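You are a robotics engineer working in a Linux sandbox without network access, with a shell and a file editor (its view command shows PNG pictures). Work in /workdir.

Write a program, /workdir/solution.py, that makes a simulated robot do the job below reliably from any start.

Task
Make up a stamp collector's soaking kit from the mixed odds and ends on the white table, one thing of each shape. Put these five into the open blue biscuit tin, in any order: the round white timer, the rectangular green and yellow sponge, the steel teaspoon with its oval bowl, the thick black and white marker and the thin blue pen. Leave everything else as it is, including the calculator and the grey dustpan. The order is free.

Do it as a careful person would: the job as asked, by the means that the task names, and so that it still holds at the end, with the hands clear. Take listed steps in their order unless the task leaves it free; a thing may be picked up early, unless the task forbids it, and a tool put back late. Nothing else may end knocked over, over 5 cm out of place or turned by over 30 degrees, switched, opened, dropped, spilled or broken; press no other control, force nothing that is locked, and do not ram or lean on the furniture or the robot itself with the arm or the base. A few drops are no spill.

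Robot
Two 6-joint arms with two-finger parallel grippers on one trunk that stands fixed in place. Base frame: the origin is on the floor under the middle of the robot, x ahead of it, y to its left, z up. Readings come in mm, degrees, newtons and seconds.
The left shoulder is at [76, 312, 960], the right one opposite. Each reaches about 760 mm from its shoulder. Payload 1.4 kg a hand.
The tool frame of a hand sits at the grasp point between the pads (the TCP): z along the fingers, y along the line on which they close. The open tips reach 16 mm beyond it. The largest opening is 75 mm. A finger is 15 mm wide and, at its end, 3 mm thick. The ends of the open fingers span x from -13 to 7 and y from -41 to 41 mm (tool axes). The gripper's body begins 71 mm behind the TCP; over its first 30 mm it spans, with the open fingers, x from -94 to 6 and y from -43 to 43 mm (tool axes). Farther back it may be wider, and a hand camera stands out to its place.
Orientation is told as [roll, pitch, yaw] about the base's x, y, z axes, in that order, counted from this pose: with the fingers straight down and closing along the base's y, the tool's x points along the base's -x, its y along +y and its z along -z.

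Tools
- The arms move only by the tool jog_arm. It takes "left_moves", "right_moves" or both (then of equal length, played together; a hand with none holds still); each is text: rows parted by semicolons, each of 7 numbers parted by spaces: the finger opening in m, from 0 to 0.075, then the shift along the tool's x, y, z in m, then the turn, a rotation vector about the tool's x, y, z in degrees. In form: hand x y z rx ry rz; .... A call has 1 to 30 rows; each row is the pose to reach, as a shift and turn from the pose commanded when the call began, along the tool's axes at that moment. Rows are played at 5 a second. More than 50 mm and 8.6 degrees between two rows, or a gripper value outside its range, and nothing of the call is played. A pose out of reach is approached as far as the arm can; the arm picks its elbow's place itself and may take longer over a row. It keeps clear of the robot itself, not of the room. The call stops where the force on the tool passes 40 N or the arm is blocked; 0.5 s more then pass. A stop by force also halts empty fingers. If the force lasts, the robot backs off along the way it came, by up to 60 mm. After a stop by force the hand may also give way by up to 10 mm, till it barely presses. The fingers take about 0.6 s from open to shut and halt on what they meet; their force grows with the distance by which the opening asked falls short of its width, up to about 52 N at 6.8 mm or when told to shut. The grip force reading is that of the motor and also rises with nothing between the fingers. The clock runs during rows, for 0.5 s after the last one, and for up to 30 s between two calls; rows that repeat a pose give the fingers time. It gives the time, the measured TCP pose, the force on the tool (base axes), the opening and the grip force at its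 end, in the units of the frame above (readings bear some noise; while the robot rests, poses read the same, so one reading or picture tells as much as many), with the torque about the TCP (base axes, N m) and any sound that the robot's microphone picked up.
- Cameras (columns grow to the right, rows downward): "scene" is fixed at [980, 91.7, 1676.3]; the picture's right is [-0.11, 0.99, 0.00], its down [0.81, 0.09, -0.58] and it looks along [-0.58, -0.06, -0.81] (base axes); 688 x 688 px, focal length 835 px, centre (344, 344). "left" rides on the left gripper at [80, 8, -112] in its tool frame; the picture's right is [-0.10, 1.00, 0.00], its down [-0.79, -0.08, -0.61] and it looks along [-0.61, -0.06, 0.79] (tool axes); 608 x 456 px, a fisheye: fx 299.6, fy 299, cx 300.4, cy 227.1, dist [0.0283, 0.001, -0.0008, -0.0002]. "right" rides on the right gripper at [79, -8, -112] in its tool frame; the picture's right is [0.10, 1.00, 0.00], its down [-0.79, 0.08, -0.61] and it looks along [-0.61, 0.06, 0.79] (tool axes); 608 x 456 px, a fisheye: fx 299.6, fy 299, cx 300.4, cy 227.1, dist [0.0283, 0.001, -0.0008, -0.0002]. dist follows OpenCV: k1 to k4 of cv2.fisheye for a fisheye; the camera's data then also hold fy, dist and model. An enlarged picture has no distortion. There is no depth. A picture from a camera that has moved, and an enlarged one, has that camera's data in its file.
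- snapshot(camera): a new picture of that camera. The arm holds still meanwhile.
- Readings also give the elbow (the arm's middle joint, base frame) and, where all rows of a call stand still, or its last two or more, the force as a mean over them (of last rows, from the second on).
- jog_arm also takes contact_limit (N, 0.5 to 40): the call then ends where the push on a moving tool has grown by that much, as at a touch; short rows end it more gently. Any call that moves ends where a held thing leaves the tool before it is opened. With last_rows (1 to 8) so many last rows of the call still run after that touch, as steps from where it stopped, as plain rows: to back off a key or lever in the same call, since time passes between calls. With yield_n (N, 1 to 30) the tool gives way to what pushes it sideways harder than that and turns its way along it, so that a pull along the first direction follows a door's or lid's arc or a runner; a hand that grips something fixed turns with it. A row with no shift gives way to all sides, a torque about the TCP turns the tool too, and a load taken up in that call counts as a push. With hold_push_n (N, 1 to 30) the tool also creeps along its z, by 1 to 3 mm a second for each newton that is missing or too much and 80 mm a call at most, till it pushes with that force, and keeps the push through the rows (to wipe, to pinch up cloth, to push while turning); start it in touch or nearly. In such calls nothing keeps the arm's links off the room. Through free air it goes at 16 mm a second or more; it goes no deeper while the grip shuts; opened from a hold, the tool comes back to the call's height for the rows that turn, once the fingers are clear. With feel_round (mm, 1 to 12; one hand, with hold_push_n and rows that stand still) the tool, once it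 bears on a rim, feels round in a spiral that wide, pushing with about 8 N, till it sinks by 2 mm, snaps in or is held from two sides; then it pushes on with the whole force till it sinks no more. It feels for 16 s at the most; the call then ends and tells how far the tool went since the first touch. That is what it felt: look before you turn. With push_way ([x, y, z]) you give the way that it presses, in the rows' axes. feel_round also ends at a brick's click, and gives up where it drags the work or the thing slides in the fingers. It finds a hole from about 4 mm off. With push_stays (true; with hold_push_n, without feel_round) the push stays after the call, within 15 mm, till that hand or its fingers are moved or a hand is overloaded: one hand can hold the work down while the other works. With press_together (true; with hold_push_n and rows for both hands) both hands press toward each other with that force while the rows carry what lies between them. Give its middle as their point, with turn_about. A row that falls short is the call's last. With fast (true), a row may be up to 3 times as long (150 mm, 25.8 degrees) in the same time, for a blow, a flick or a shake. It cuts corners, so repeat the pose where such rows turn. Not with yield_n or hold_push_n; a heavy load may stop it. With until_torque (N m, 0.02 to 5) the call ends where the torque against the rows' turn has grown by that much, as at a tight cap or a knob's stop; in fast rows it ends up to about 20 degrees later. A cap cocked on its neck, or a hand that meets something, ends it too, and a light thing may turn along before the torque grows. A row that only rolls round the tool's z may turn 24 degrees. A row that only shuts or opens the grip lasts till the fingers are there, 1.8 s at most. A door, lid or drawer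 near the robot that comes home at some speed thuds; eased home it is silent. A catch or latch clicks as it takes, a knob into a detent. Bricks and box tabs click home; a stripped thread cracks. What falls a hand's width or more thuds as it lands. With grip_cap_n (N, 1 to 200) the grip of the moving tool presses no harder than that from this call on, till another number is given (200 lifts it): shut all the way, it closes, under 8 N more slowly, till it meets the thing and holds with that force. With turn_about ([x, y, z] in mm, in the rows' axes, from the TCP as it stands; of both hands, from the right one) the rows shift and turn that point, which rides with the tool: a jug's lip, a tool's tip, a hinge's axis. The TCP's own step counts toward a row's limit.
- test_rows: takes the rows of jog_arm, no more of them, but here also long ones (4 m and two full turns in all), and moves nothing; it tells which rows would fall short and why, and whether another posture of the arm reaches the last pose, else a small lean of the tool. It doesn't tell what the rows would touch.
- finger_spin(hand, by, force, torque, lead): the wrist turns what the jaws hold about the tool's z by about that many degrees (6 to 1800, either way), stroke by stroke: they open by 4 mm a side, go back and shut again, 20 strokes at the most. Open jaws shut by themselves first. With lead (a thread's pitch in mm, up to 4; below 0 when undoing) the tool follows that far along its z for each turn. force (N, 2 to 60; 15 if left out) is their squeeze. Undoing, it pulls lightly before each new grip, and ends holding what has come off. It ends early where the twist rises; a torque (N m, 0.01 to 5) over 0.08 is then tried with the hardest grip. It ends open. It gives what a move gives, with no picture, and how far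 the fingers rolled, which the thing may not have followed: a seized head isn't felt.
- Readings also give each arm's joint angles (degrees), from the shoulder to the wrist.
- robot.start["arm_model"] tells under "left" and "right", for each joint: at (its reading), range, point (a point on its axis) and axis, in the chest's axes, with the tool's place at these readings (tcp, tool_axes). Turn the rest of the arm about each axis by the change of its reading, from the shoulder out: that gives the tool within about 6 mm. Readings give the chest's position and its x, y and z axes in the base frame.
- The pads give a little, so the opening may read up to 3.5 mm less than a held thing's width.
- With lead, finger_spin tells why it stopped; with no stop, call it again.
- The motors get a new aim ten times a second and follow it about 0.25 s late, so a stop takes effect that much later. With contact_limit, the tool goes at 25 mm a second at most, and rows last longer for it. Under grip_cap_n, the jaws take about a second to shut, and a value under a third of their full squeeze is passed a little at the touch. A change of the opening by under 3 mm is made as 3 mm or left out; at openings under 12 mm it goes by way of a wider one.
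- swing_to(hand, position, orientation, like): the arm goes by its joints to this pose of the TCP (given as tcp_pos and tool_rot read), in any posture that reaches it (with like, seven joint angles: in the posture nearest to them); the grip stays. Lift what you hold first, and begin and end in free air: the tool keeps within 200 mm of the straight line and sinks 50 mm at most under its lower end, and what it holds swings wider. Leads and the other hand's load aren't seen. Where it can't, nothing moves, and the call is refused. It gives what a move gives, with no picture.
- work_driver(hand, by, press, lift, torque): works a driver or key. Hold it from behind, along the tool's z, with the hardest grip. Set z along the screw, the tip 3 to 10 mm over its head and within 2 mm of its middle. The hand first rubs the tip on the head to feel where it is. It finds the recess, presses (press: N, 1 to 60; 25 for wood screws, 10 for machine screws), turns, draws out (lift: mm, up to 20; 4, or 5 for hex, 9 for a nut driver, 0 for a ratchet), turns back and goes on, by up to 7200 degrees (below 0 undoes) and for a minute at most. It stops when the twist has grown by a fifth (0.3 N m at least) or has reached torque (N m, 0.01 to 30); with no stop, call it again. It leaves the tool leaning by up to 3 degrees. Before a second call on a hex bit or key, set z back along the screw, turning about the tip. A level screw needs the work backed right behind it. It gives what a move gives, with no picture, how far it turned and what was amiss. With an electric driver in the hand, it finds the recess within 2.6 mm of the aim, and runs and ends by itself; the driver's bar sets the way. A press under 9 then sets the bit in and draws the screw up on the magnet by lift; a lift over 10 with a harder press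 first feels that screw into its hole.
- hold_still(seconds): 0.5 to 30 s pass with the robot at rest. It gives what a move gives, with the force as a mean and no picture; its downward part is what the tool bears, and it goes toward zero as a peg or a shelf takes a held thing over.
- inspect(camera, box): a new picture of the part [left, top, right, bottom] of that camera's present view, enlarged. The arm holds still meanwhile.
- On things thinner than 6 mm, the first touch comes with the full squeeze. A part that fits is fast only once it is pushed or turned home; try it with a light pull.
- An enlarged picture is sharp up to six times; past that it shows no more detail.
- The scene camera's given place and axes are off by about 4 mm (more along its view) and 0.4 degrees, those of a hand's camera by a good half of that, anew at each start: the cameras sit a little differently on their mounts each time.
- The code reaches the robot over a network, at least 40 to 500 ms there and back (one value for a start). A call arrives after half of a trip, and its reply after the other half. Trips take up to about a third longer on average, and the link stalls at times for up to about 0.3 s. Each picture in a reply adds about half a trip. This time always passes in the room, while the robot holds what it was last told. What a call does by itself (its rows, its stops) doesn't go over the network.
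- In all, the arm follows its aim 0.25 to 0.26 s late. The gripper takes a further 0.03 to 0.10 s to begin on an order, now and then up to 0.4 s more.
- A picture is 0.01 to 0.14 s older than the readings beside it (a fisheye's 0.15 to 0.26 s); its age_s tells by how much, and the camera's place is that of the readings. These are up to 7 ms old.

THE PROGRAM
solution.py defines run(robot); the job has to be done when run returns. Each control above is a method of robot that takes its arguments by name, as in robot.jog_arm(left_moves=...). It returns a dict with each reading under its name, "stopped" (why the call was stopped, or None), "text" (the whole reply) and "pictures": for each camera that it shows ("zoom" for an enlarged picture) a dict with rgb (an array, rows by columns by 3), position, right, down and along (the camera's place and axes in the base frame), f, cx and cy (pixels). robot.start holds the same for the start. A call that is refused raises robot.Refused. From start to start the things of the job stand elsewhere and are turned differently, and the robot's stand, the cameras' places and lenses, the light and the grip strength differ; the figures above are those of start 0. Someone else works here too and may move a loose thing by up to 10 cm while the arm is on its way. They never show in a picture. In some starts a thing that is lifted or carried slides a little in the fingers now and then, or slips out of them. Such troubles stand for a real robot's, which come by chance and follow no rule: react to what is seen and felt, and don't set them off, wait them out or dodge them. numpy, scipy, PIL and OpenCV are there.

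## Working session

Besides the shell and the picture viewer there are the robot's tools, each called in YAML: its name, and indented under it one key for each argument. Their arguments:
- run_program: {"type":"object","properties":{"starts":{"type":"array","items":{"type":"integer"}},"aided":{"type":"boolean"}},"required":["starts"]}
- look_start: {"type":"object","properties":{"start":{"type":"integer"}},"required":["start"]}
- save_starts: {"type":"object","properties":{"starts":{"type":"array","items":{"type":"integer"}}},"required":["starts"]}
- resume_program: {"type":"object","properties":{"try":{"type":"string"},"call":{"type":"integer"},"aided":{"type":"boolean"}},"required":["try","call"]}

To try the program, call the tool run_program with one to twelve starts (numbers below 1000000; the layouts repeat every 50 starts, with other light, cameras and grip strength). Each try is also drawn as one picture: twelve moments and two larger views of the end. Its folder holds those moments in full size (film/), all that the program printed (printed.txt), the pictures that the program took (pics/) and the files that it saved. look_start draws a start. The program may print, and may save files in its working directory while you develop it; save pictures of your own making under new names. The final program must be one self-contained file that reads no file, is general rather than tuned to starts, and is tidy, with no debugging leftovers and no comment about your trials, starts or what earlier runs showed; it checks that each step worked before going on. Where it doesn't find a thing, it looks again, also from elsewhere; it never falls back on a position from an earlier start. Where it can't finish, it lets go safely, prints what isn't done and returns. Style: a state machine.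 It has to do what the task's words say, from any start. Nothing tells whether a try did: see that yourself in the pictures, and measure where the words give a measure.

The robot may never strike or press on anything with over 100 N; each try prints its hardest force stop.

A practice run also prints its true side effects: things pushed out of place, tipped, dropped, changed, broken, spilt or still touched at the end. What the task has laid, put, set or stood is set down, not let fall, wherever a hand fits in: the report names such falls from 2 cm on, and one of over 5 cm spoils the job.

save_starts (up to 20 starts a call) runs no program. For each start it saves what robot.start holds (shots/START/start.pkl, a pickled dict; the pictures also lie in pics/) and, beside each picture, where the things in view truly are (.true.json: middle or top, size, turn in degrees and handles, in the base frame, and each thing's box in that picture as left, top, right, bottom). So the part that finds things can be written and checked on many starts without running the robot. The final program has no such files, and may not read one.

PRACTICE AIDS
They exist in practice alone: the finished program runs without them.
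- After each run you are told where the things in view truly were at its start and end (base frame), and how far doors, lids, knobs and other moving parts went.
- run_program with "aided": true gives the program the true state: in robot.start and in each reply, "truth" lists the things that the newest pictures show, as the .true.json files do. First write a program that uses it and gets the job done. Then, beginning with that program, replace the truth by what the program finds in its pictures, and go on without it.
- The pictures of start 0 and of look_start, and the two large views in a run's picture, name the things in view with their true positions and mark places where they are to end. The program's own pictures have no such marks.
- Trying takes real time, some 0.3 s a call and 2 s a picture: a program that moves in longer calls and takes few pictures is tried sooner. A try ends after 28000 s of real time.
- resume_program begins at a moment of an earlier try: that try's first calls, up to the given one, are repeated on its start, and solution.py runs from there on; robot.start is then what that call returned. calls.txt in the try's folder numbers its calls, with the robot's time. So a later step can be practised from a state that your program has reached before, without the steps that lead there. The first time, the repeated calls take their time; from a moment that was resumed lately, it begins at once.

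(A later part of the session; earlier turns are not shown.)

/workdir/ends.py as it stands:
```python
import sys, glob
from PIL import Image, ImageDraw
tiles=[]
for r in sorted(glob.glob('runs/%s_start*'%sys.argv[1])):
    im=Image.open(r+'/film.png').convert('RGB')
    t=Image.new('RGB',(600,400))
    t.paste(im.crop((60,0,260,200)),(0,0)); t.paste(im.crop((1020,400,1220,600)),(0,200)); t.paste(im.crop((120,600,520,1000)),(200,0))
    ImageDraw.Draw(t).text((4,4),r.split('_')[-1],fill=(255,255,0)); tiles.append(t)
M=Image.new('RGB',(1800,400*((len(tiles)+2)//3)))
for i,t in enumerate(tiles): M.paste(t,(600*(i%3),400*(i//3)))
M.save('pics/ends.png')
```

View /workdir/pics/m.png

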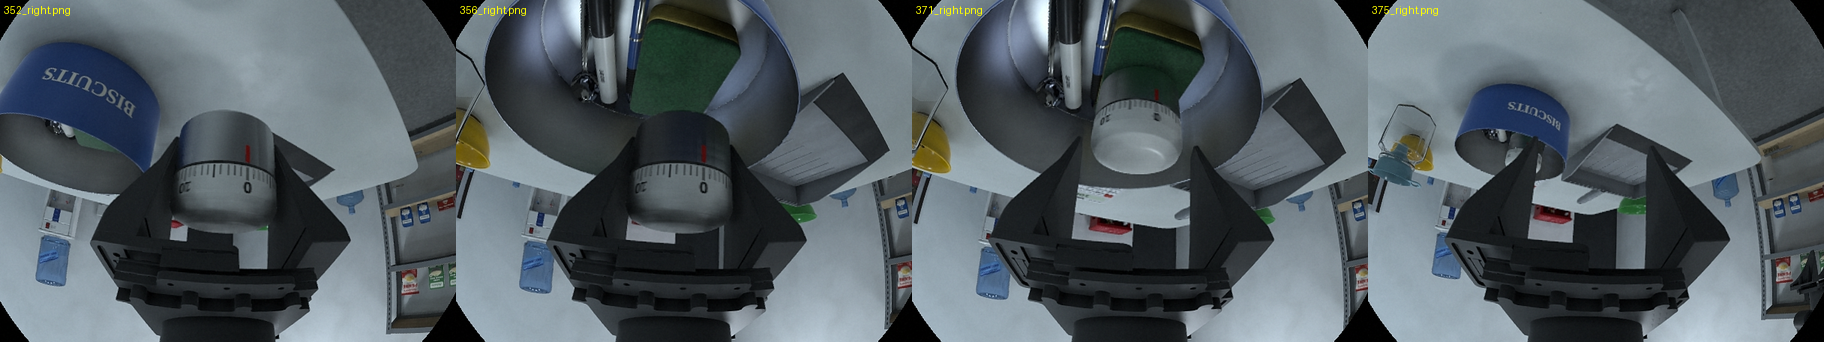

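run_program:
  starts: [810,812,813,815,817,818,821,823,828,834,839,840]

```text
start 810: the program ran to its end; ended at 440 s after 329 calls; force stops 0; side effects: none; picture: runs/060_start810/film.png
truly, at the start (base frame, mm): kitchen timer middle [557.0, 180.0, 771.0], turned -90.0 degrees; biscuit tin top [617.0, -150.0, 754.0], turned -90.0 degrees; sponge middle [540.0, 75.0, 770.0]; marker pen middle [617.0, 120.0, 763.0], turned -90.0 degrees; teaspoon middle [381.0, -2.0, 757.0], turned -81.0 degrees; pen middle [431.0, -258.0, 755.0], turned -170.0 degrees; biscuit tin middle [617.0, -150.0, 792.0], turned -90.0 degrees
truly, at the end (base frame, mm): kitchen timer middle [606.0, -128.0, 803.0], turned -85.0 degrees; sponge middle [609.0, -126.0, 770.0]; marker pen middle [629.0, -175.0, 764.0], turned 10.0 degrees; teaspoon middle [630.0, -200.0, 761.0], turned -166.0 degrees; pen middle [619.0, -161.0, 759.0], turned -171.0 degrees; funnel middle [677.0, -370.0, 856.0], turned -90.0 degrees
truly, parts that move: dial turns from 0 (shut) to 355 (open) degrees: 0 at the start, 0 to 0 on the way, 0 at the end
All five things are in the tin.

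start 812: the program ran to its end; ended at 347 s after 282 calls; force stops 0; side effects: none; picture: runs/060_start812/film.png
truly, at the start (base frame, mm): kitchen timer middle [540.0, 185.0, 771.0], turned -90.0 degrees; biscuit tin top [528.0, -123.0, 754.0], turned -4.0 degrees; sponge middle [523.0, 80.0, 770.0]; marker pen middle [600.0, 125.0, 763.0], turned -90.0 degrees; teaspoon middle [389.0, -222.0, 757.0], turned -85.0 degrees; pen middle [454.0, -351.0, 755.0], turned -72.0 degrees; biscuit tin middle [528.0, -123.0, 792.0], turned -4.0 degrees; dial middle [540.0, 185.0, 802.0], turned to 0.0 degrees (shut 0.0, open 355.0)
truly, at the end (base frame, mm): kitchen timer middle [517.0, -95.0, 803.0], turned -61.0 degrees; sponge middle [507.0, -99.0, 770.0]; marker pen middle [552.0, -179.0, 763.0], turned -157.0 degrees; teaspoon middle [538.0, -162.0, 761.0], turned -163.0 degrees; pen middle [533.0, -145.0, 758.0], turned 20.0 degrees
truly, parts that move: dial turns from 0 (shut) to 355 (open) degrees: 0 at the start, 0 to 0 on the way, 0 at the end
All five things are in the tin.

start 813: the program ran to its end; ended at 480 s after 339 calls; force stops 0; side effects: none; picture: runs/060_start813/film.png
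truly, at the start (base frame, mm): kitchen timer middle [577.0, 180.0, 771.0], turned -90.0 degrees; biscuit tin top [667.0, -131.0, 754.0], turned -2.0 degrees; sponge middle [560.0, 75.0, 770.0]; marker pen middle [637.0, 120.0, 763.0], turned -90.0 degrees; teaspoon middle [417.0, -210.0, 757.0], turned -151.0 degrees; pen middle [539.0, -447.0, 755.0], turned 118.0 degrees; dial middle [577.0, 180.0, 802.0], turned to 0.0 degrees (shut 0.0, open 355.0); dustpan middle [655.0, 120.0, 782.0], turned 180.0 degrees
truly, at the end (base frame, mm): kitchen timer middle [657.0, -106.0, 806.0], turned -83.0 degrees; biscuit tin top [666.0, -129.0, 754.0], turned -2.0 degrees; sponge middle [659.0, -108.0, 773.0]; marker pen middle [683.0, -184.0, 764.0], turned -165.0 degrees; teaspoon middle [683.0, -159.0, 761.0], turned -167.0 degrees; pen middle [665.0, -143.0, 758.0], turned -163.0 degrees
truly, parts that move: dial turns from 0 (shut) to 355 (open) degrees: 0 at the start, 0 to 0 on the way, 0 at the end
aim, marker: it isn't seen as it was from above
All five things are in the tin.

start 815: the program ran to its end; ended at 288 s after 234 calls; force stops 0; side effects: none; picture: runs/060_start815/film.png
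truly, at the start (base frame, mm): kitchen timer middle [512.0, 180.0, 771.0], turned -90.0 degrees; biscuit tin top [591.0, -186.0, 754.0], turned -84.0 degrees; sponge middle [495.0, 75.0, 770.0]; marker pen middle [572.0, 120.0, 763.0], turned -90.0 degrees; teaspoon middle [387.0, -96.0, 757.0], turned -96.0 degrees; pen middle [450.0, -460.0, 755.0], turned -35.0 degrees; biscuit tin middle [591.0, -186.0, 792.0], turned -84.0 degrees; dial middle [512.0, 180.0, 802.0], turned to 0.0 degrees (shut 0.0, open 355.0)
truly, at the end (base frame, mm): kitchen timer middle [597.0, -159.0, 803.0], turned -125.0 degrees; biscuit tin top [591.0, -184.0, 754.0], turned -83.0 degrees; sponge middle [587.0, -157.0, 770.0]; marker pen middle [601.0, -214.0, 762.0], turned -175.0 degrees; teaspoon middle [595.0, -236.0, 761.0], turned -170.0 degrees; pen middle [592.0, -199.0, 758.0], turned 5.0 degrees
truly, parts that move: dial turns from 0 (shut) to 355 (open) degrees: 0 at the start, 0 to 0 on the way, 0 at the end
aim, teaspoon: it isn't seen as it was from above
approach, teaspoon: not where it was
All five things are in the tin.

start 817: the program ran to its end; ended at 444 s after 326 calls; force stops 0; side effects: none; picture: runs/060_start817/film.png
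truly, at the start (base frame, mm): kitchen timer middle [546.0, 230.0, 771.0], turned -90.0 degrees; biscuit tin top [606.0, -100.0, 754.0], turned -90.0 degrees; sponge middle [529.0, 125.0, 770.0]; marker pen middle [606.0, 170.0, 763.0], turned -90.0 degrees; teaspoon middle [410.0, -189.0, 757.0], turned -141.0 degrees; pen middle [512.0, -358.0, 755.0], turned 83.0 degrees; biscuit tin middle [606.0, -100.0, 792.0], turned -90.0 degrees; dial middle [546.0, 230.0, 802.0], turned to 0.0 degrees (shut 0.0, open 355.0); funnel middle [677.0, -320.0, 856.0], turned -90.0 degrees
truly, at the end (base frame, mm): kitchen timer middle [601.0, -77.0, 803.0], turned -84.0 degrees; sponge middle [594.0, -77.0, 770.0]; marker pen middle [611.0, -132.0, 764.0], turned 14.0 degrees; teaspoon middle [620.0, -147.0, 761.0], turned -158.0 degrees; pen middle [603.0, -118.0, 758.0], turned -164.0 degrees
truly, parts that move: dial turns from 0 (shut) to 355 (open) degrees: 0 at the start, 0 to 0 on the way, 0 at the end
All five things are in the tin.

start 818: the program ran to its end; ended at 248 s after 208 calls; force stops 0; side effects: none; picture: runs/060_start818/film.png
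truly, at the start (base frame, mm): kitchen timer middle [454.0, 180.0, 771.0], turned -90.0 degrees; biscuit tin top [543.0, -147.0, 754.0], turned 89.0 degrees; sponge middle [437.0, 75.0, 770.0]; marker pen middle [514.0, 120.0, 763.0], turned -90.0 degrees; teaspoon middle [358.0, -85.0, 757.0], turned -64.0 degrees; pen middle [326.0, -400.0, 755.0], turned -91.0 degrees; dial middle [454.0, 180.0, 802.0], turned to 0.0 degrees (shut 0.0, open 355.0); biscuit tin middle [543.0, -147.0, 792.0], turned 89.0 degrees; dustpan middle [532.0, 120.0, 782.0], turned 180.0 degrees; bowl middle [639.0, 315.0, 779.0], turned -90.0 degrees
truly, at the end (base frame, mm): kitchen timer middle [543.0, -117.0, 803.0], turned -117.0 degrees; biscuit tin top [546.0, -149.0, 754.0], turned 88.0 degrees; sponge middle [540.0, -119.0, 770.0]; marker pen middle [551.0, -176.0, 764.0], turned -166.0 degrees; teaspoon middle [561.0, -193.0, 761.0], turned -158.0 degrees; pen middle [544.0, -159.0, 759.0], turned 13.0 degrees; dustpan middle [532.0, 120.0, 782.0], turned 180.0 degrees; bowl middle [639.0, 315.0, 779.0], turned -90.0 degrees; funnel middle [677.0, -370.0, 856.0], turned -90.0 degrees
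truly, parts that move: dial turns from 0 (shut) to 355 (open) degrees: 0 at the start, 0 to 0.1 on the way, 0.1 at the end
All five things are in the tin.

start 821: the program ran to its end; ended at 243 s after 205 calls; force stops 0; side effects: none; picture: runs/060_start821/film.png
truly, at the start (base frame, mm): kitchen timer middle [490.0, 183.0, 771.0], turned -90.0 degrees; biscuit tin top [550.0, -147.0, 754.0], turned -90.0 degrees; sponge middle [473.0, 78.0, 770.0]; marker pen middle [550.0, 123.0, 763.0], turned -90.0 degrees; teaspoon middle [393.0, -175.0, 757.0], turned -94.0 degrees; pen middle [483.0, -390.0, 755.0], turned 119.0 degrees; biscuit tin middle [550.0, -147.0, 792.0], turned -90.0 degrees; dial middle [490.0, 183.0, 802.0], turned to 0.0 degrees (shut 0.0, open 355.0); funnel middle [677.0, -320.0, 856.0], turned -90.0 degrees; dustpan middle [568.0, 123.0, 782.0], turned 180.0 degrees
truly, at the end (base frame, mm): kitchen timer middle [550.0, -116.0, 803.0], turned -120.0 degrees; biscuit tin top [554.0, -150.0, 754.0], turned -91.0 degrees; sponge middle [544.0, -115.0, 770.0]; marker pen middle [557.0, -169.0, 763.0], turned -170.0 degrees; teaspoon middle [566.0, -194.0, 761.0], turned -166.0 degrees; pen middle [553.0, -153.0, 759.0], turned -170.0 degrees
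truly, parts that move: dial turns from 0 (shut) to 355 (open) degrees: 0 at the start, 0 to 0 on the way, 0 at the end
All five things are in the tin.

start 823: the program ran to its end; ended at 485 s after 325 calls; force stops 0; side effects: none; picture: runs/060_start823/film.png
truly, at the start (base frame, mm): kitchen timer middle [590.0, 154.0, 771.0], turned -90.0 degrees; biscuit tin top [644.0, -164.0, 754.0], turned 12.0 degrees; sponge middle [573.0, 49.0, 770.0]; marker pen middle [650.0, 94.0, 763.0], turned -90.0 degrees; teaspoon middle [452.0, -242.0, 757.0], turned 96.0 degrees; pen middle [454.0, -459.0, 755.0], turned -23.0 degrees; dial middle [590.0, 154.0, 802.0], turned to 0.0 degrees (shut 0.0, open 355.0); biscuit tin middle [644.0, -164.0, 792.0], turned 12.0 degrees
truly, at the end (base frame, mm): kitchen timer middle [634.0, -135.0, 803.0], turned -48.0 degrees; biscuit tin top [644.0, -163.0, 754.0], turned 12.0 degrees; sponge middle [634.0, -132.0, 770.0]; marker pen middle [665.0, -216.0, 764.0], turned -158.0 degrees; teaspoon middle [648.0, -194.0, 761.0], turned -160.0 degrees; pen middle [642.0, -178.0, 758.0], turned 13.0 degrees
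truly, parts that move: dial turns from 0 (shut) to 355 (open) degrees: 0 at the start, 0 to 0 on the way, 0 at the end
All five things are in the tin.

start 828: the program ran to its end; ended at 420 s after 323 calls; force stops 0; side effects: none; picture: runs/060_start828/film.png
truly, at the start (base frame, mm): kitchen timer middle [536.0, 230.0, 771.0], turned -90.0 degrees; biscuit tin top [564.0, -99.0, 754.0], turned 27.0 degrees; sponge middle [519.0, 125.0, 770.0]; marker pen middle [596.0, 170.0, 763.0], turned -90.0 degrees; teaspoon middle [338.0, -99.0, 757.0], turned 71.0 degrees; pen middle [386.0, -367.0, 755.0], turned 107.0 degrees; biscuit tin middle [564.0, -99.0, 792.0], turned 27.0 degrees; dial middle [536.0, 230.0, 802.0], turned to 0.0 degrees (shut 0.0, open 355.0); funnel middle [677.0, -320.0, 856.0], turned -90.0 degrees
truly, at the end (base frame, mm): kitchen timer middle [557.0, -73.0, 803.0], turned -87.0 degrees; sponge middle [549.0, -75.0, 770.0]; marker pen middle [581.0, -132.0, 770.0], turned 18.0 degrees; teaspoon middle [571.0, -145.0, 761.0], turned 9.0 degrees; pen middle [567.0, -128.0, 759.0], turned -162.0 degrees
truly, parts that move: dial turns from 0 (shut) to 355 (open) degrees: 0 at the start, 0 to 0 on the way, 0 at the end
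All five things are in the tin.

start 834: the program ran to its end; ended at 492 s after 331 calls; force stops 0; side effects: none; picture: runs/060_start834/film.png
truly, at the start (base frame, mm): kitchen timer middle [583.0, 230.0, 771.0], turned -90.0 degrees; biscuit tin top [624.0, -80.0, 754.0], turned 97.0 degrees; sponge middle [566.0, 125.0, 770.0]; marker pen middle [643.0, 170.0, 763.0], turned -90.0 degrees; teaspoon middle [385.0, 21.0, 757.0], turned -91.0 degrees; pen middle [475.0, -302.0, 755.0], turned 100.0 degrees; biscuit tin middle [624.0, -80.0, 792.0], turned 97.0 degrees
truly, at the end (base frame, mm): kitchen timer middle [616.0, -55.0, 803.0], turned -80.0 degrees; biscuit tin top [623.0, -78.0, 754.0], turned 97.0 degrees; sponge middle [616.0, -53.0, 770.0]; marker pen middle [634.0, -110.0, 764.0], turned 14.0 degrees; teaspoon middle [640.0, -133.0, 761.0], turned -164.0 degrees; pen middle [625.0, -94.0, 760.0], turned -168.0 degrees
truly, parts that move: dial turns from 0 (shut) to 355 (open) degrees: 0 at the start, 0 to 0 on the way, 0 at the end
All five things are in the tin.

start 839: the program ran to its end; ended at 399 s after 304 calls; force stops 0; side effects: none; picture: runs/060_start839/film.png
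truly, at the start (base frame, mm): kitchen timer middle [509.0, 230.0, 771.0], turned -90.0 degrees; biscuit tin top [519.0, -101.0, 754.0], turned -85.0 degrees; sponge middle [492.0, 125.0, 770.0]; marker pen middle [569.0, 170.0, 763.0], turned -90.0 degrees; teaspoon middle [379.0, -80.0, 757.0], turned -90.0 degrees; pen middle [550.0, -349.0, 755.0], turned 135.0 degrees; biscuit tin middle [519.0, -101.0, 792.0], turned -85.0 degrees; dial middle [509.0, 230.0, 802.0], turned to 0.0 degrees (shut 0.0, open 355.0)
truly, at the end (base frame, mm): kitchen timer middle [514.0, -70.0, 803.0], turned 119.0 degrees; biscuit tin top [528.0, -102.0, 754.0], turned -87.0 degrees; sponge middle [525.0, -69.0, 770.0]; marker pen middle [542.0, -126.0, 763.0], turned -165.0 degrees; teaspoon middle [542.0, -148.0, 761.0], turned -160.0 degrees; pen middle [525.0, -114.0, 758.0], turned -166.0 degrees
truly, parts that move: dial turns from 0 (shut) to 355 (open) degrees: 0 at the start, 0 to 0 on the way, 0 at the end
aim, teaspoon: it isn't seen as it was from above
All five things are in the tin.

start 840: the program ran to its end; ended at 671 s after 426 calls; force stops 0; side effects: none; picture: runs/060_start840/film.png
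truly, at the start (base frame, mm): kitchen timer middle [554.0, 180.0, 771.0], turned -90.0 degrees; biscuit tin top [590.0, -141.0, 754.0], turned -8.0 degrees; sponge middle [537.0, 75.0, 770.0]; marker pen middle [614.0, 120.0, 763.0], turned -90.0 degrees; teaspoon middle [366.0, -27.0, 757.0], turned 114.0 degrees; pen middle [401.0, -247.0, 755.0], turned 106.0 degrees; biscuit tin middle [590.0, -141.0, 792.0], turned -8.0 degrees
truly, at the end (base frame, mm): kitchen timer middle [584.0, -114.0, 803.0], turned -84.0 degrees; sponge middle [584.0, -113.0, 770.0]; marker pen middle [602.0, -191.0, 764.0], turned 6.0 degrees; teaspoon middle [595.0, -173.0, 761.0], turned 14.0 degrees; pen middle [592.0, -154.0, 759.0], turned -163.0 degrees; funnel middle [677.0, -370.0, 856.0], turned -90.0 degrees
truly, parts that move: dial turns from 0 (shut) to 355 (open) degrees: 0 at the start, 0 to 0.7 on the way, 0.6 at the end
aim, marker: it isn't seen as it was from above
lift, timer: the left arm was stopped: stopped in row 5 (left hand): the held thing left the tool; the commanded pose is now the measured one
All five things are in the tin.
```

```bash
cd /workdir && python3 ends.py 060; for r in runs/05[789]_* runs/060_*; do grep -v "^All five" $r/printed.txt | sed "s|^|$(basename $r): |" | cut -c1-170; done
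```

```text
057_start750: carry, teaspoon: the right arm was stopped: stopped in row 6 (right hand): the held thing left the tool; the commanded pose is now the measured one
057_start750: carry, marker: no place for it
057_start750: carry, marker: no place for it
057_start755: aim, teaspoon: it isn't seen as it was from above
057_start755: aim, pen: it isn't seen as it was from above
057_start759: aim, sponge: it isn't seen as it was from above
057_start766: lift, timer: the right arm was stopped: stopped in row 2 (right hand): the held thing left the tool; the commanded pose is now the measured one
057_start769: grip, sponge: the hand met something 11 mm early
057_start770: aim, pen: it isn't seen as it was from above
058_start786: aim, timer: it isn't seen as it was from above
058_start787: set_down, sponge: the left arm was stopped: stopped in row 2 (left hand): the force on the tool passed its limit at 40 N (the readings are from after the st
059_start797: lift, timer: not held: the fingers stand at 0 mm
059_start798: aim, teaspoon: it isn't seen as it was from above
059_start804: lift, teaspoon: the right arm was stopped: stopped in row 1 (right hand): the held thing left the tool; the commanded pose is now the measured one
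059_start804: grip, teaspoon: the right arm was stopped: stopped in row 2 (right hand): the force on the tool passed its limit at 40 N (the readings are from after the st
059_start806: lift, timer: the right arm was stopped: stopped in row 5 (right hand): the held thing left the tool; the commanded pose is now the measured one
060_start813: aim, marker: it isn't seen as it was from above
060_start815: aim, teaspoon: it isn't seen as it was from above
060_start815: approach, teaspoon: not where it was
060_start839: aim, teaspoon: it isn't seen as it was from above
060_start840: aim, marker: it isn't seen as it was from above
060_start840: lift, timer: the left arm was stopped: stopped in row 5 (left hand): the held thing left the tool; the commanded pose is now the measured one
```

View /workdir/pics/ends.png

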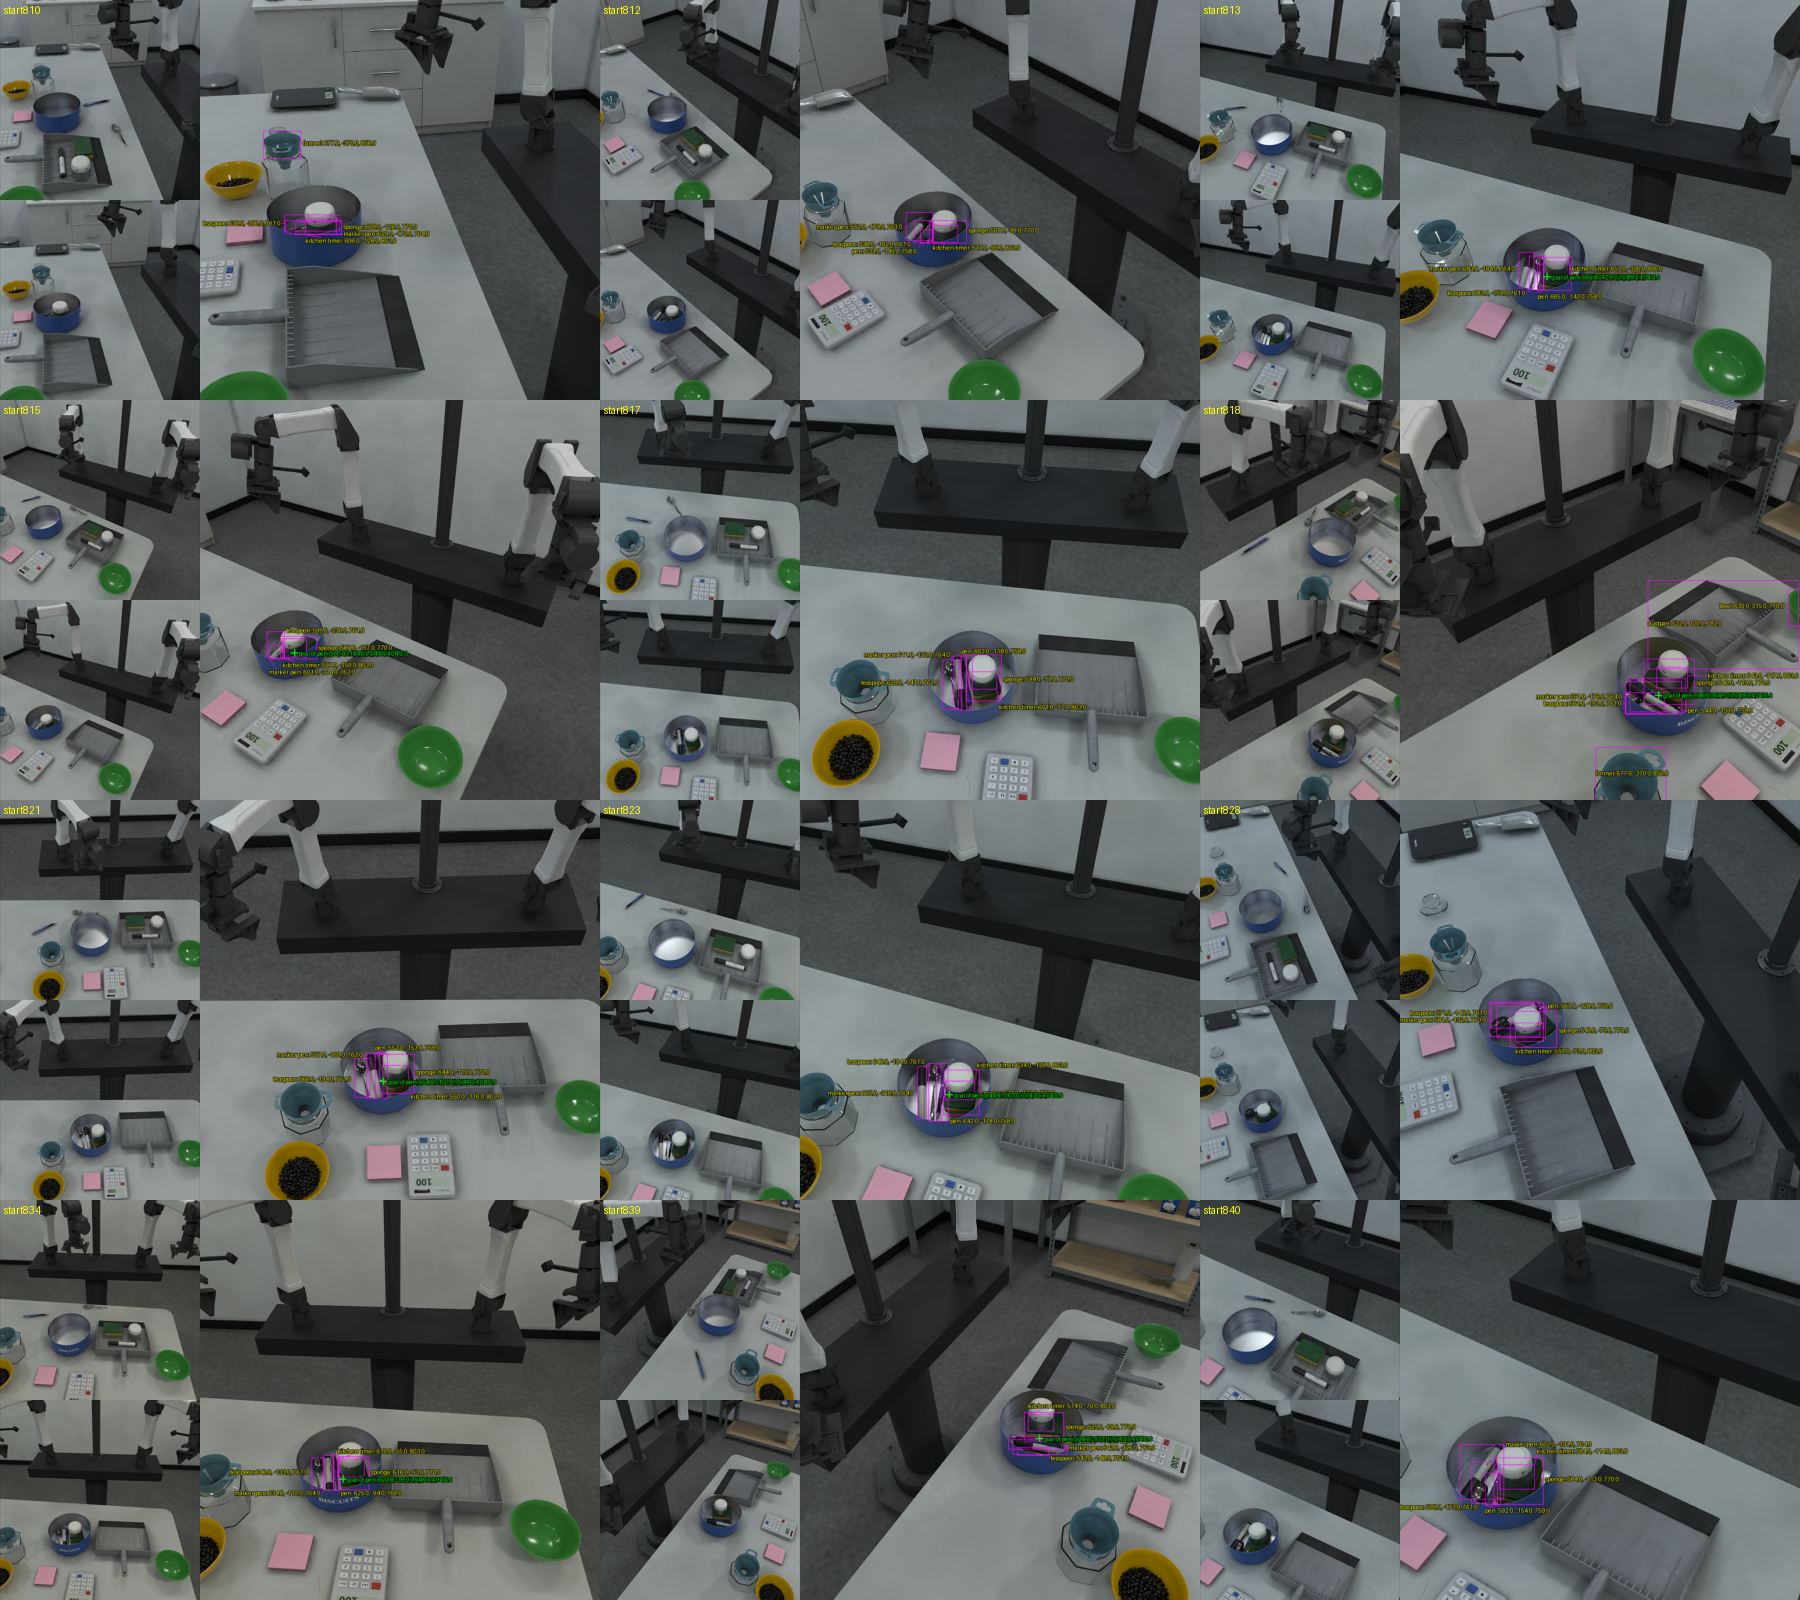

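run_program:
  starts: [842,845,837,887,820,870,805,855,800,830,847,863]

```text
start 842: the program ran to its end; ended at 491 s after 366 calls; force stops 0; side effects: none; picture: runs/061_start842/film.png
truly, at the start (base frame, mm): kitchen timer middle [628.0, 180.0, 771.0], turned -90.0 degrees; biscuit tin top [688.0, -150.0, 754.0], turned -90.0 degrees; sponge middle [611.0, 75.0, 770.0]; marker pen middle [688.0, 120.0, 763.0], turned -90.0 degrees; teaspoon middle [465.0, -121.0, 757.0], turned 66.0 degrees; pen middle [674.0, -279.0, 755.0], turned 3.0 degrees
truly, at the end (base frame, mm): kitchen timer middle [693.0, -126.0, 803.0], turned -104.0 degrees; biscuit tin top [689.0, -150.0, 754.0], turned -90.0 degrees; sponge middle [689.0, -123.0, 770.0]; marker pen middle [704.0, -198.0, 762.0], turned 11.0 degrees; teaspoon middle [702.0, -179.0, 761.0], turned 18.0 degrees; pen middle [696.0, -164.0, 758.0], turned 16.0 degrees
truly, parts that move: dial turns from 0 (shut) to 355 (open) degrees: 0 at the start, 0 to 0.1 on the way, 0.1 at the end
lift, timer: the right arm was stopped: stopped in row 1 (right hand): the held thing left the tool; the commanded pose is now the measured one
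All five things are in the tin.

start 845: the program ran to its end; ended at 416 s after 318 calls; force stops 0; side effects: sponge was let fall 3 cm into its place; picture: runs/061_start845/film.png
truly, at the start (base frame, mm): kitchen timer middle [653.0, 230.0, 771.0], turned -90.0 degrees; biscuit tin top [698.0, -124.0, 754.0], turned -79.0 degrees; sponge middle [636.0, 125.0, 770.0]; marker pen middle [713.0, 170.0, 763.0], turned -90.0 degrees; teaspoon middle [473.0, -70.0, 757.0], turned -124.0 degrees; pen middle [501.0, -237.0, 755.0], turned 142.0 degrees; dial middle [653.0, 230.0, 802.0], turned to 0.0 degrees (shut 0.0, open 355.0)
truly, at the end (base frame, mm): kitchen timer middle [692.0, -93.0, 803.0], turned -95.0 degrees; biscuit tin top [699.0, -124.0, 754.0], turned -79.0 degrees; sponge middle [691.0, -89.0, 770.0]; marker pen middle [717.0, -175.0, 763.0], turned 22.0 degrees; teaspoon middle [714.0, -156.0, 761.0], turned -165.0 degrees; pen middle [708.0, -131.0, 758.0], turned -169.0 degrees
truly, parts that move: dial turns from 0 (shut) to 355 (open) degrees: 0 at the start, 0 to 0 on the way, 0 at the end
carry, sponge: not held: the fingers stand at 14 mm
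All five things are in the tin.

start 837: the program ran to its end; ended at 511 s after 338 calls; force stops 0; side effects: none; picture: runs/061_start837/film.png
truly, at the start (base frame, mm): kitchen timer middle [655.0, 230.0, 771.0], turned -90.0 degrees; biscuit tin top [691.0, -87.0, 754.0], turned -77.0 degrees; sponge middle [638.0, 125.0, 770.0]; marker pen middle [715.0, 170.0, 763.0], turned -90.0 degrees; teaspoon middle [478.0, -198.0, 757.0], turned 121.0 degrees; pen middle [617.0, -411.0, 755.0], turned 77.0 degrees
truly, at the end (base frame, mm): kitchen timer middle [675.0, -70.0, 806.0], turned -81.0 degrees; sponge middle [689.0, -70.0, 774.0]; marker pen middle [714.0, -134.0, 762.0], turned 27.0 degrees; teaspoon middle [689.0, -122.0, 761.0], turned -163.0 degrees
truly, parts that move: dial turns from 0 (shut) to 355 (open) degrees: 0 at the start, 0 to 0 on the way, 0 at the end
carry, marker: the hand doesn't settle over its place
set_down, marker: the left arm was stopped: stopped in row 2 (left hand): the held thing left the tool; the commanded pose is now the measured one
All five things are in the tin.

start 887: the program ran to its end; ended at 444 s after 335 calls; force stops 0; side effects: none; picture: runs/061_start887/film.png
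truly, at the start (base frame, mm): kitchen timer middle [655.0, 230.0, 771.0], turned -90.0 degrees; biscuit tin top [691.0, -87.0, 754.0], turned -77.0 degrees; sponge middle [638.0, 125.0, 770.0]; marker pen middle [715.0, 170.0, 763.0], turned -90.0 degrees; teaspoon middle [478.0, -198.0, 757.0], turned 121.0 degrees; pen middle [617.0, -411.0, 755.0], turned 77.0 degrees
truly, at the end (base frame, mm): kitchen timer middle [668.0, -64.0, 803.0], turned -95.0 degrees; biscuit tin top [688.0, -87.0, 754.0], turned -78.0 degrees; sponge middle [674.0, -59.0, 770.0]; marker pen middle [710.0, -139.0, 763.0], turned -160.0 degrees; teaspoon middle [689.0, -121.0, 761.0], turned -160.0 degrees; pen middle [700.0, -101.0, 758.0], turned 17.0 degrees
truly, parts that move: dial turns from 0 (shut) to 355 (open) degrees: 0 at the start, 0 to 0.1 on the way, 0.1 at the end
All five things are in the tin.

start 820: the program ran to its end; ended at 426 s after 331 calls; force stops 0; side effects: none; picture: runs/061_start820/film.png
truly, at the start (base frame, mm): kitchen timer middle [618.0, 230.0, 771.0], turned -90.0 degrees; biscuit tin top [705.0, -91.0, 754.0], turned -96.0 degrees; sponge middle [601.0, 125.0, 770.0]; marker pen middle [678.0, 170.0, 763.0], turned -90.0 degrees; teaspoon middle [469.0, -99.0, 757.0], turned -59.0 degrees; pen middle [520.0, -268.0, 755.0], turned 13.0 degrees
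truly, at the end (base frame, mm): kitchen timer middle [660.0, -109.0, 785.0], turned -14.0 degrees; biscuit tin top [704.0, -91.0, 754.0], turned -96.0 degrees; sponge middle [718.0, -44.0, 770.0]; marker pen middle [729.0, -142.0, 764.0], turned -155.0 degrees; teaspoon middle [713.0, -134.0, 762.0], turned 34.0 degrees; pen middle [725.0, -110.0, 760.0], turned 36.0 degrees
truly, parts that move: dial turns from 0 (shut) to 355 (open) degrees: 0 at the start, 0 to 0.8 on the way, 0.8 at the end
All five things are in the tin.

start 870: the program ran to its end; ended at 517 s after 377 calls; force stops 0; side effects: sponge was let fall 2 cm into its place; picture: runs/061_start870/film.png
truly, at the start (base frame, mm): kitchen timer middle [618.0, 230.0, 771.0], turned -90.0 degrees; biscuit tin top [705.0, -91.0, 754.0], turned -96.0 degrees; sponge middle [601.0, 125.0, 770.0]; marker pen middle [678.0, 170.0, 763.0], turned -90.0 degrees; teaspoon middle [469.0, -99.0, 757.0], turned -59.0 degrees; pen middle [520.0, -268.0, 755.0], turned 13.0 degrees
truly, at the end (base frame, mm): kitchen timer middle [671.0, -64.0, 803.0], turned -97.0 degrees; biscuit tin top [703.0, -92.0, 754.0], turned -97.0 degrees; sponge middle [689.0, -57.0, 770.0]; marker pen middle [711.0, -142.0, 762.0], turned -171.0 degrees; teaspoon middle [696.0, -125.0, 761.0], turned 16.0 degrees; pen middle [702.0, -105.0, 758.0], turned 16.0 degrees
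truly, parts that move: dial turns from 0 (shut) to 355 (open) degrees: 0 at the start, 0 to 0 on the way, 0 at the end
aim, marker: it isn't seen as it was from above
lift, marker: not held: the fingers stand at 0 mm
All five things are in the tin.

start 805: the program ran to its end; ended at 481 s after 377 calls; force stops 0; side effects: none; picture: runs/061_start805/film.png
truly, at the start (base frame, mm): kitchen timer middle [590.0, 186.0, 771.0], turned -90.0 degrees; biscuit tin top [683.0, -128.0, 754.0], turned 94.0 degrees; sponge middle [573.0, 81.0, 770.0]; marker pen middle [650.0, 126.0, 763.0], turned -90.0 degrees; teaspoon middle [463.0, -66.0, 757.0], turned 7.0 degrees; pen middle [528.0, -442.0, 755.0], turned 101.0 degrees
truly, at the end (base frame, mm): kitchen timer middle [677.0, -92.0, 803.0], turned -98.0 degrees; biscuit tin top [680.0, -125.0, 754.0], turned 93.0 degrees; sponge middle [675.0, -91.0, 770.0]; marker pen middle [691.0, -175.0, 764.0], turned -175.0 degrees; teaspoon middle [690.0, -158.0, 761.0], turned 12.0 degrees; pen middle [678.0, -135.0, 758.0], turned -166.0 degrees
truly, parts that move: dial turns from 0 (shut) to 355 (open) degrees: 0 at the start, 0 to 0.2 on the way, 0.2 at the end
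aim, pen: it isn't seen as it was from above
lift, timer: the left arm was stopped: stopped in row 4 (left hand): the held thing left the tool; the commanded pose is now the measured one
All five things are in the tin.

start 855: the program ran to its end; ended at 488 s after 354 calls; force stops 0; side effects: none; picture: runs/061_start855/film.png
truly, at the start (base frame, mm): kitchen timer middle [590.0, 186.0, 771.0], turned -90.0 degrees; biscuit tin top [683.0, -128.0, 754.0], turned 94.0 degrees; sponge middle [573.0, 81.0, 770.0]; marker pen middle [650.0, 126.0, 763.0], turned -90.0 degrees; teaspoon middle [463.0, -66.0, 757.0], turned 7.0 degrees; pen middle [528.0, -442.0, 755.0], turned 101.0 degrees
truly, at the end (base frame, mm): kitchen timer middle [675.0, -104.0, 807.0], turned -99.0 degrees; sponge middle [676.0, -98.0, 773.0]; marker pen middle [691.0, -173.0, 764.0], turned -172.0 degrees; teaspoon middle [676.0, -157.0, 761.0], turned 16.0 degrees; pen middle [676.0, -133.0, 758.0], turned -166.0 degrees
truly, parts that move: dial turns from 0 (shut) to 355 (open) degrees: 0 at the start, 0 to 0.2 on the way, 0.2 at the end
lift, timer: the right arm was stopped: stopped in row 5 (right hand): the held thing left the tool; the commanded pose is now the measured one
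All five things are in the tin.

start 800: the program ran to its end; ended at 351 s after 294 calls; force stops 0; side effects: none; picture: runs/061_start800/film.png
truly, at the start (base frame, mm): kitchen timer middle [510.0, 280.0, 771.0], turned -90.0 degrees; biscuit tin top [603.0, -73.0, 754.0], turned -7.0 degrees; sponge middle [493.0, 175.0, 770.0]; marker pen middle [570.0, 220.0, 763.0], turned -90.0 degrees; teaspoon middle [418.0, -23.0, 757.0], turned -89.0 degrees; pen middle [396.0, -262.0, 755.0], turned -35.0 degrees; dial middle [510.0, 280.0, 802.0], turned to 0.0 degrees (shut 0.0, open 355.0); biscuit tin middle [603.0, -73.0, 792.0], turned -7.0 degrees
truly, at the end (base frame, mm): kitchen timer middle [595.0, -50.0, 803.0], turned -68.0 degrees; sponge middle [596.0, -45.0, 770.0]; marker pen middle [617.0, -104.0, 764.0], turned 16.0 degrees; teaspoon middle [621.0, -120.0, 761.0], turned -156.0 degrees; pen middle [612.0, -91.0, 758.0], turned 16.0 degrees
truly, parts that move: dial turns from 0 (shut) to 355 (open) degrees: 0 at the start, 0 to 0 on the way, 0 at the end
All five things are in the tin.

start 830: the program ran to its end; ended at 487 s after 334 calls; force stops 0; side effects: pen was dropped, not set down; pen was let fall 5 cm into its place; picture: runs/061_start830/film.png
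truly, at the start (base frame, mm): kitchen timer middle [604.0, 230.0, 771.0], turned -90.0 degrees; biscuit tin top [648.0, -115.0, 754.0], turned -97.0 degrees; sponge middle [587.0, 125.0, 770.0]; marker pen middle [664.0, 170.0, 763.0], turned -90.0 degrees; teaspoon middle [449.0, -68.0, 757.0], turned 114.0 degrees; pen middle [512.0, -315.0, 755.0], turned 5.0 degrees; biscuit tin middle [648.0, -115.0, 792.0], turned -97.0 degrees
truly, at the end (base frame, mm): kitchen timer middle [650.0, -91.0, 809.0], turned -83.0 degrees; sponge middle [648.0, -98.0, 777.0]; marker pen middle [683.0, -160.0, 770.0], turned 34.0 degrees; teaspoon middle [665.0, -158.0, 761.0], turned -166.0 degrees; pen middle [659.0, -113.0, 758.0], turned -1.0 degrees
truly, parts that move: dial turns from 0 (shut) to 355 (open) degrees: 0 at the start, 0 to 0 on the way, 0 at the end
set_down, pen: the right arm was stopped: stopped in row 2 (right hand): the held thing left the tool; the commanded pose is now the measured one
aim, marker: it isn't seen as it was from above
All five things are in the tin.

start 847: the program ran to its end; ended at 499 s after 329 calls; force stops 0; side effects: none; picture: runs/061_start847/film.png
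truly, at the start (base frame, mm): kitchen timer middle [604.0, 230.0, 771.0], turned -90.0 degrees; biscuit tin top [646.0, -92.0, 754.0], turned -7.0 degrees; sponge middle [587.0, 125.0, 770.0]; marker pen middle [664.0, 170.0, 763.0], turned -90.0 degrees; teaspoon middle [405.0, -86.0, 757.0], turned -89.0 degrees; pen middle [563.0, -377.0, 755.0], turned -154.0 degrees
truly, at the end (base frame, mm): kitchen timer middle [641.0, -62.0, 803.0], turned -84.0 degrees; sponge middle [635.0, -64.0, 770.0]; marker pen middle [660.0, -120.0, 764.0], turned 10.0 degrees; teaspoon middle [661.0, -137.0, 761.0], turned -163.0 degrees; pen middle [649.0, -101.0, 758.0], turned -169.0 degrees
truly, parts that move: dial turns from 0 (shut) to 355 (open) degrees: 0 at the start, 0 to 0 on the way, 0 at the end
All five things are in the tin.

start 863: the program ran to its end; ended at 508 s after 322 calls; force stops 0; side effects: none; picture: runs/061_start863/film.png
truly, at the start (base frame, mm): kitchen timer middle [577.0, 180.0, 771.0], turned -90.0 degrees; biscuit tin top [667.0, -131.0, 754.0], turned -2.0 degrees; sponge middle [560.0, 75.0, 770.0]; marker pen middle [637.0, 120.0, 763.0], turned -90.0 degrees; teaspoon middle [417.0, -210.0, 757.0], turned -151.0 degrees; pen middle [539.0, -447.0, 755.0], turned 118.0 degrees; dial middle [577.0, 180.0, 802.0], turned to 0.0 degrees (shut 0.0, open 355.0); dustpan middle [655.0, 120.0, 782.0], turned 180.0 degrees
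truly, at the end (base frame, mm): kitchen timer middle [663.0, -98.0, 803.0], turned -70.0 degrees; biscuit tin top [666.0, -130.0, 754.0], turned -2.0 degrees; sponge middle [648.0, -96.0, 770.0]; marker pen middle [680.0, -183.0, 764.0], turned -163.0 degrees; teaspoon middle [682.0, -160.0, 761.0], turned -168.0 degrees; pen middle [653.0, -143.0, 758.0], turned -165.0 degrees
truly, parts that move: dial turns from 0 (shut) to 355 (open) degrees: 0 at the start, 0 to 0.1 on the way, 0.1 at the end
All five things are in the tin.
```

```bash
cd /workdir; python3 ends.py 061; ls runs/061_start830/pics | grep png | tr '\n' ' '; echo; ls runs/061_start837/pics | grep png | tr '\n' ' '; echo; ls runs/061_start845/pics | grep png | tr '\n' ' '; echo; sed -n 45,100p runs/061_start830/calls.txt | tr '\n' ';'
```

```text
000_left.png 000_right.png 000_scene.png 003_right.png 006_right.png 014_right.png 027_right.png 031_right.png 053_right.png 056_right.png 058_right.png 065_right.png 077_right.png 082_right.png 094_right.png 098_left.png 102_left.png 104_left.png 106_left.png 118_left.png 123_left.png 140_left.png 143_left.png 147_right.png 153_right.png 164_right.png 168_right.png 180_right.png 183_right.png 188_left.png 200_left.png 207_left.png 210_left.png 214_left.png 229_left.png 234_left.png 250_left.png 255_right.png 262_right.png 274_right.png 277_right.png 294_right.png 299_left.png 302_left.png 314_left.png 318_left.png 334_left.png 338_right.png 346_right.png 357_right.png 359_right.png 371_right.png 374_right.png 377_scene.png 
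000_left.png 000_right.png 000_scene.png 001_zoom.png 005_right.png 014_right.png 025_right.png 029_right.png 048_right.png 051_scene.png 053_right.png 056_right.png 065_right.png 081_right.png 085_right.png 101_right.png 105_left.png 108_left.png 111_left.png 123_left.png 128_left.png 145_left.png 148_left.png 153_right.png 161_right.png 171_right.png 174_right.png 190_right.png 195_right.png 199_left.png 205_left.png 217_left.png 221_left.png 237_left.png 242_left.png 248_left.png 260_left.png 263_left.png 267_left.png 271_left.png 274_left.png 276_left.png 279_left.png 288_left.png 292_right.png 299_right.png 309_right.png 313_right.png 318_right.png 334_right.png 336_right.png 343_right.png 357_right.png 360_right.png 372_right.png 373_scene.png 377_right.png 379_scene.png 
000_left.png 000_right.png 000_scene.png 001_zoom.png 005_right.png 014_right.png 025_right.png 030_right.png 047_right.png 050_right.png 061_right.png 072_right.png 075_right.png 095_right.png 100_left.png 104_left.png 115_left.png 127_left.png 131_right.png 139_right.png 149_right.png 152_right.png 169_right.png 172_right.png 177_left.png 183_left.png 185_left.png 187_left.png 200_left.png 205_left.png 221_left.png 225_left.png 232_left.png 245_left.png 247_left.png 250_left.png 255_left.png 271_left.png 275_right.png 283_right.png 292_right.png 296_right.png 310_right.png 313_right.png 320_right.png 330_right.png 336_right.png 350_right.png 351_scene.png 354_right.png 357_scene.png 
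45 74.3 s snapshot;46 76.3 s jog_arm;47 76.6 s snapshot;48 78.6 s jog_arm;49 79.6 s jog_arm;50 80.5 s jog_arm;51 81.5 s jog_arm;52 82.5 s jog_arm;53 82.7 s snapshot;54 84.1 s jog_arm;55 85.0 s jog_arm;56 86.0 s jog_arm;57 87.0 s jog_arm;58 87.9 s jog_arm;59 88.8 s jog_arm;60 91.0 s jog_arm;61 92.2 s jog_arm;62 93.2 s jog_arm;63 93.5 s snapshot;64 95.4 s jog_arm;65 98.6 s jog_arm;66 99.9 s jog_arm;67 100.2 s snapshot;68 101.8 s jog_arm;69 103.1 s jog_arm;70 104.7 s jog_arm;71 106.4 s jog_arm;72 107.5 s jog_arm;73 108.9 s jog_arm;74 110.8 s jog_arm;75 112.1 s jog_arm;76 113.6 s jog_arm;77 113.9 s snapshot;78 120.0 s jog_arm;79 123.8 s jog_arm;80 124.0 s snapshot;81 125.5 s jog_arm;82 126.4 s jog_arm;83 126.7 s snapshot;84 128.0 s jog_arm;85 128.2 s snapshot;86 129.7 s jog_arm;87 130.0 s snapshot;88 131.4 s jog_arm;89 132.7 s jog_arm;90 133.8 s jog_arm;91 134.8 s jog_arm;92 135.8 s jog_arm;93 136.9 s jog_arm;94 139.5 s jog_arm;95 140.7 s jog_arm;96 141.6 s jog_arm;97 141.9 s snapshot;98 143.7 s jog_arm;99 148.5 s jog_arm;100 149.6 s jog_arm;
```

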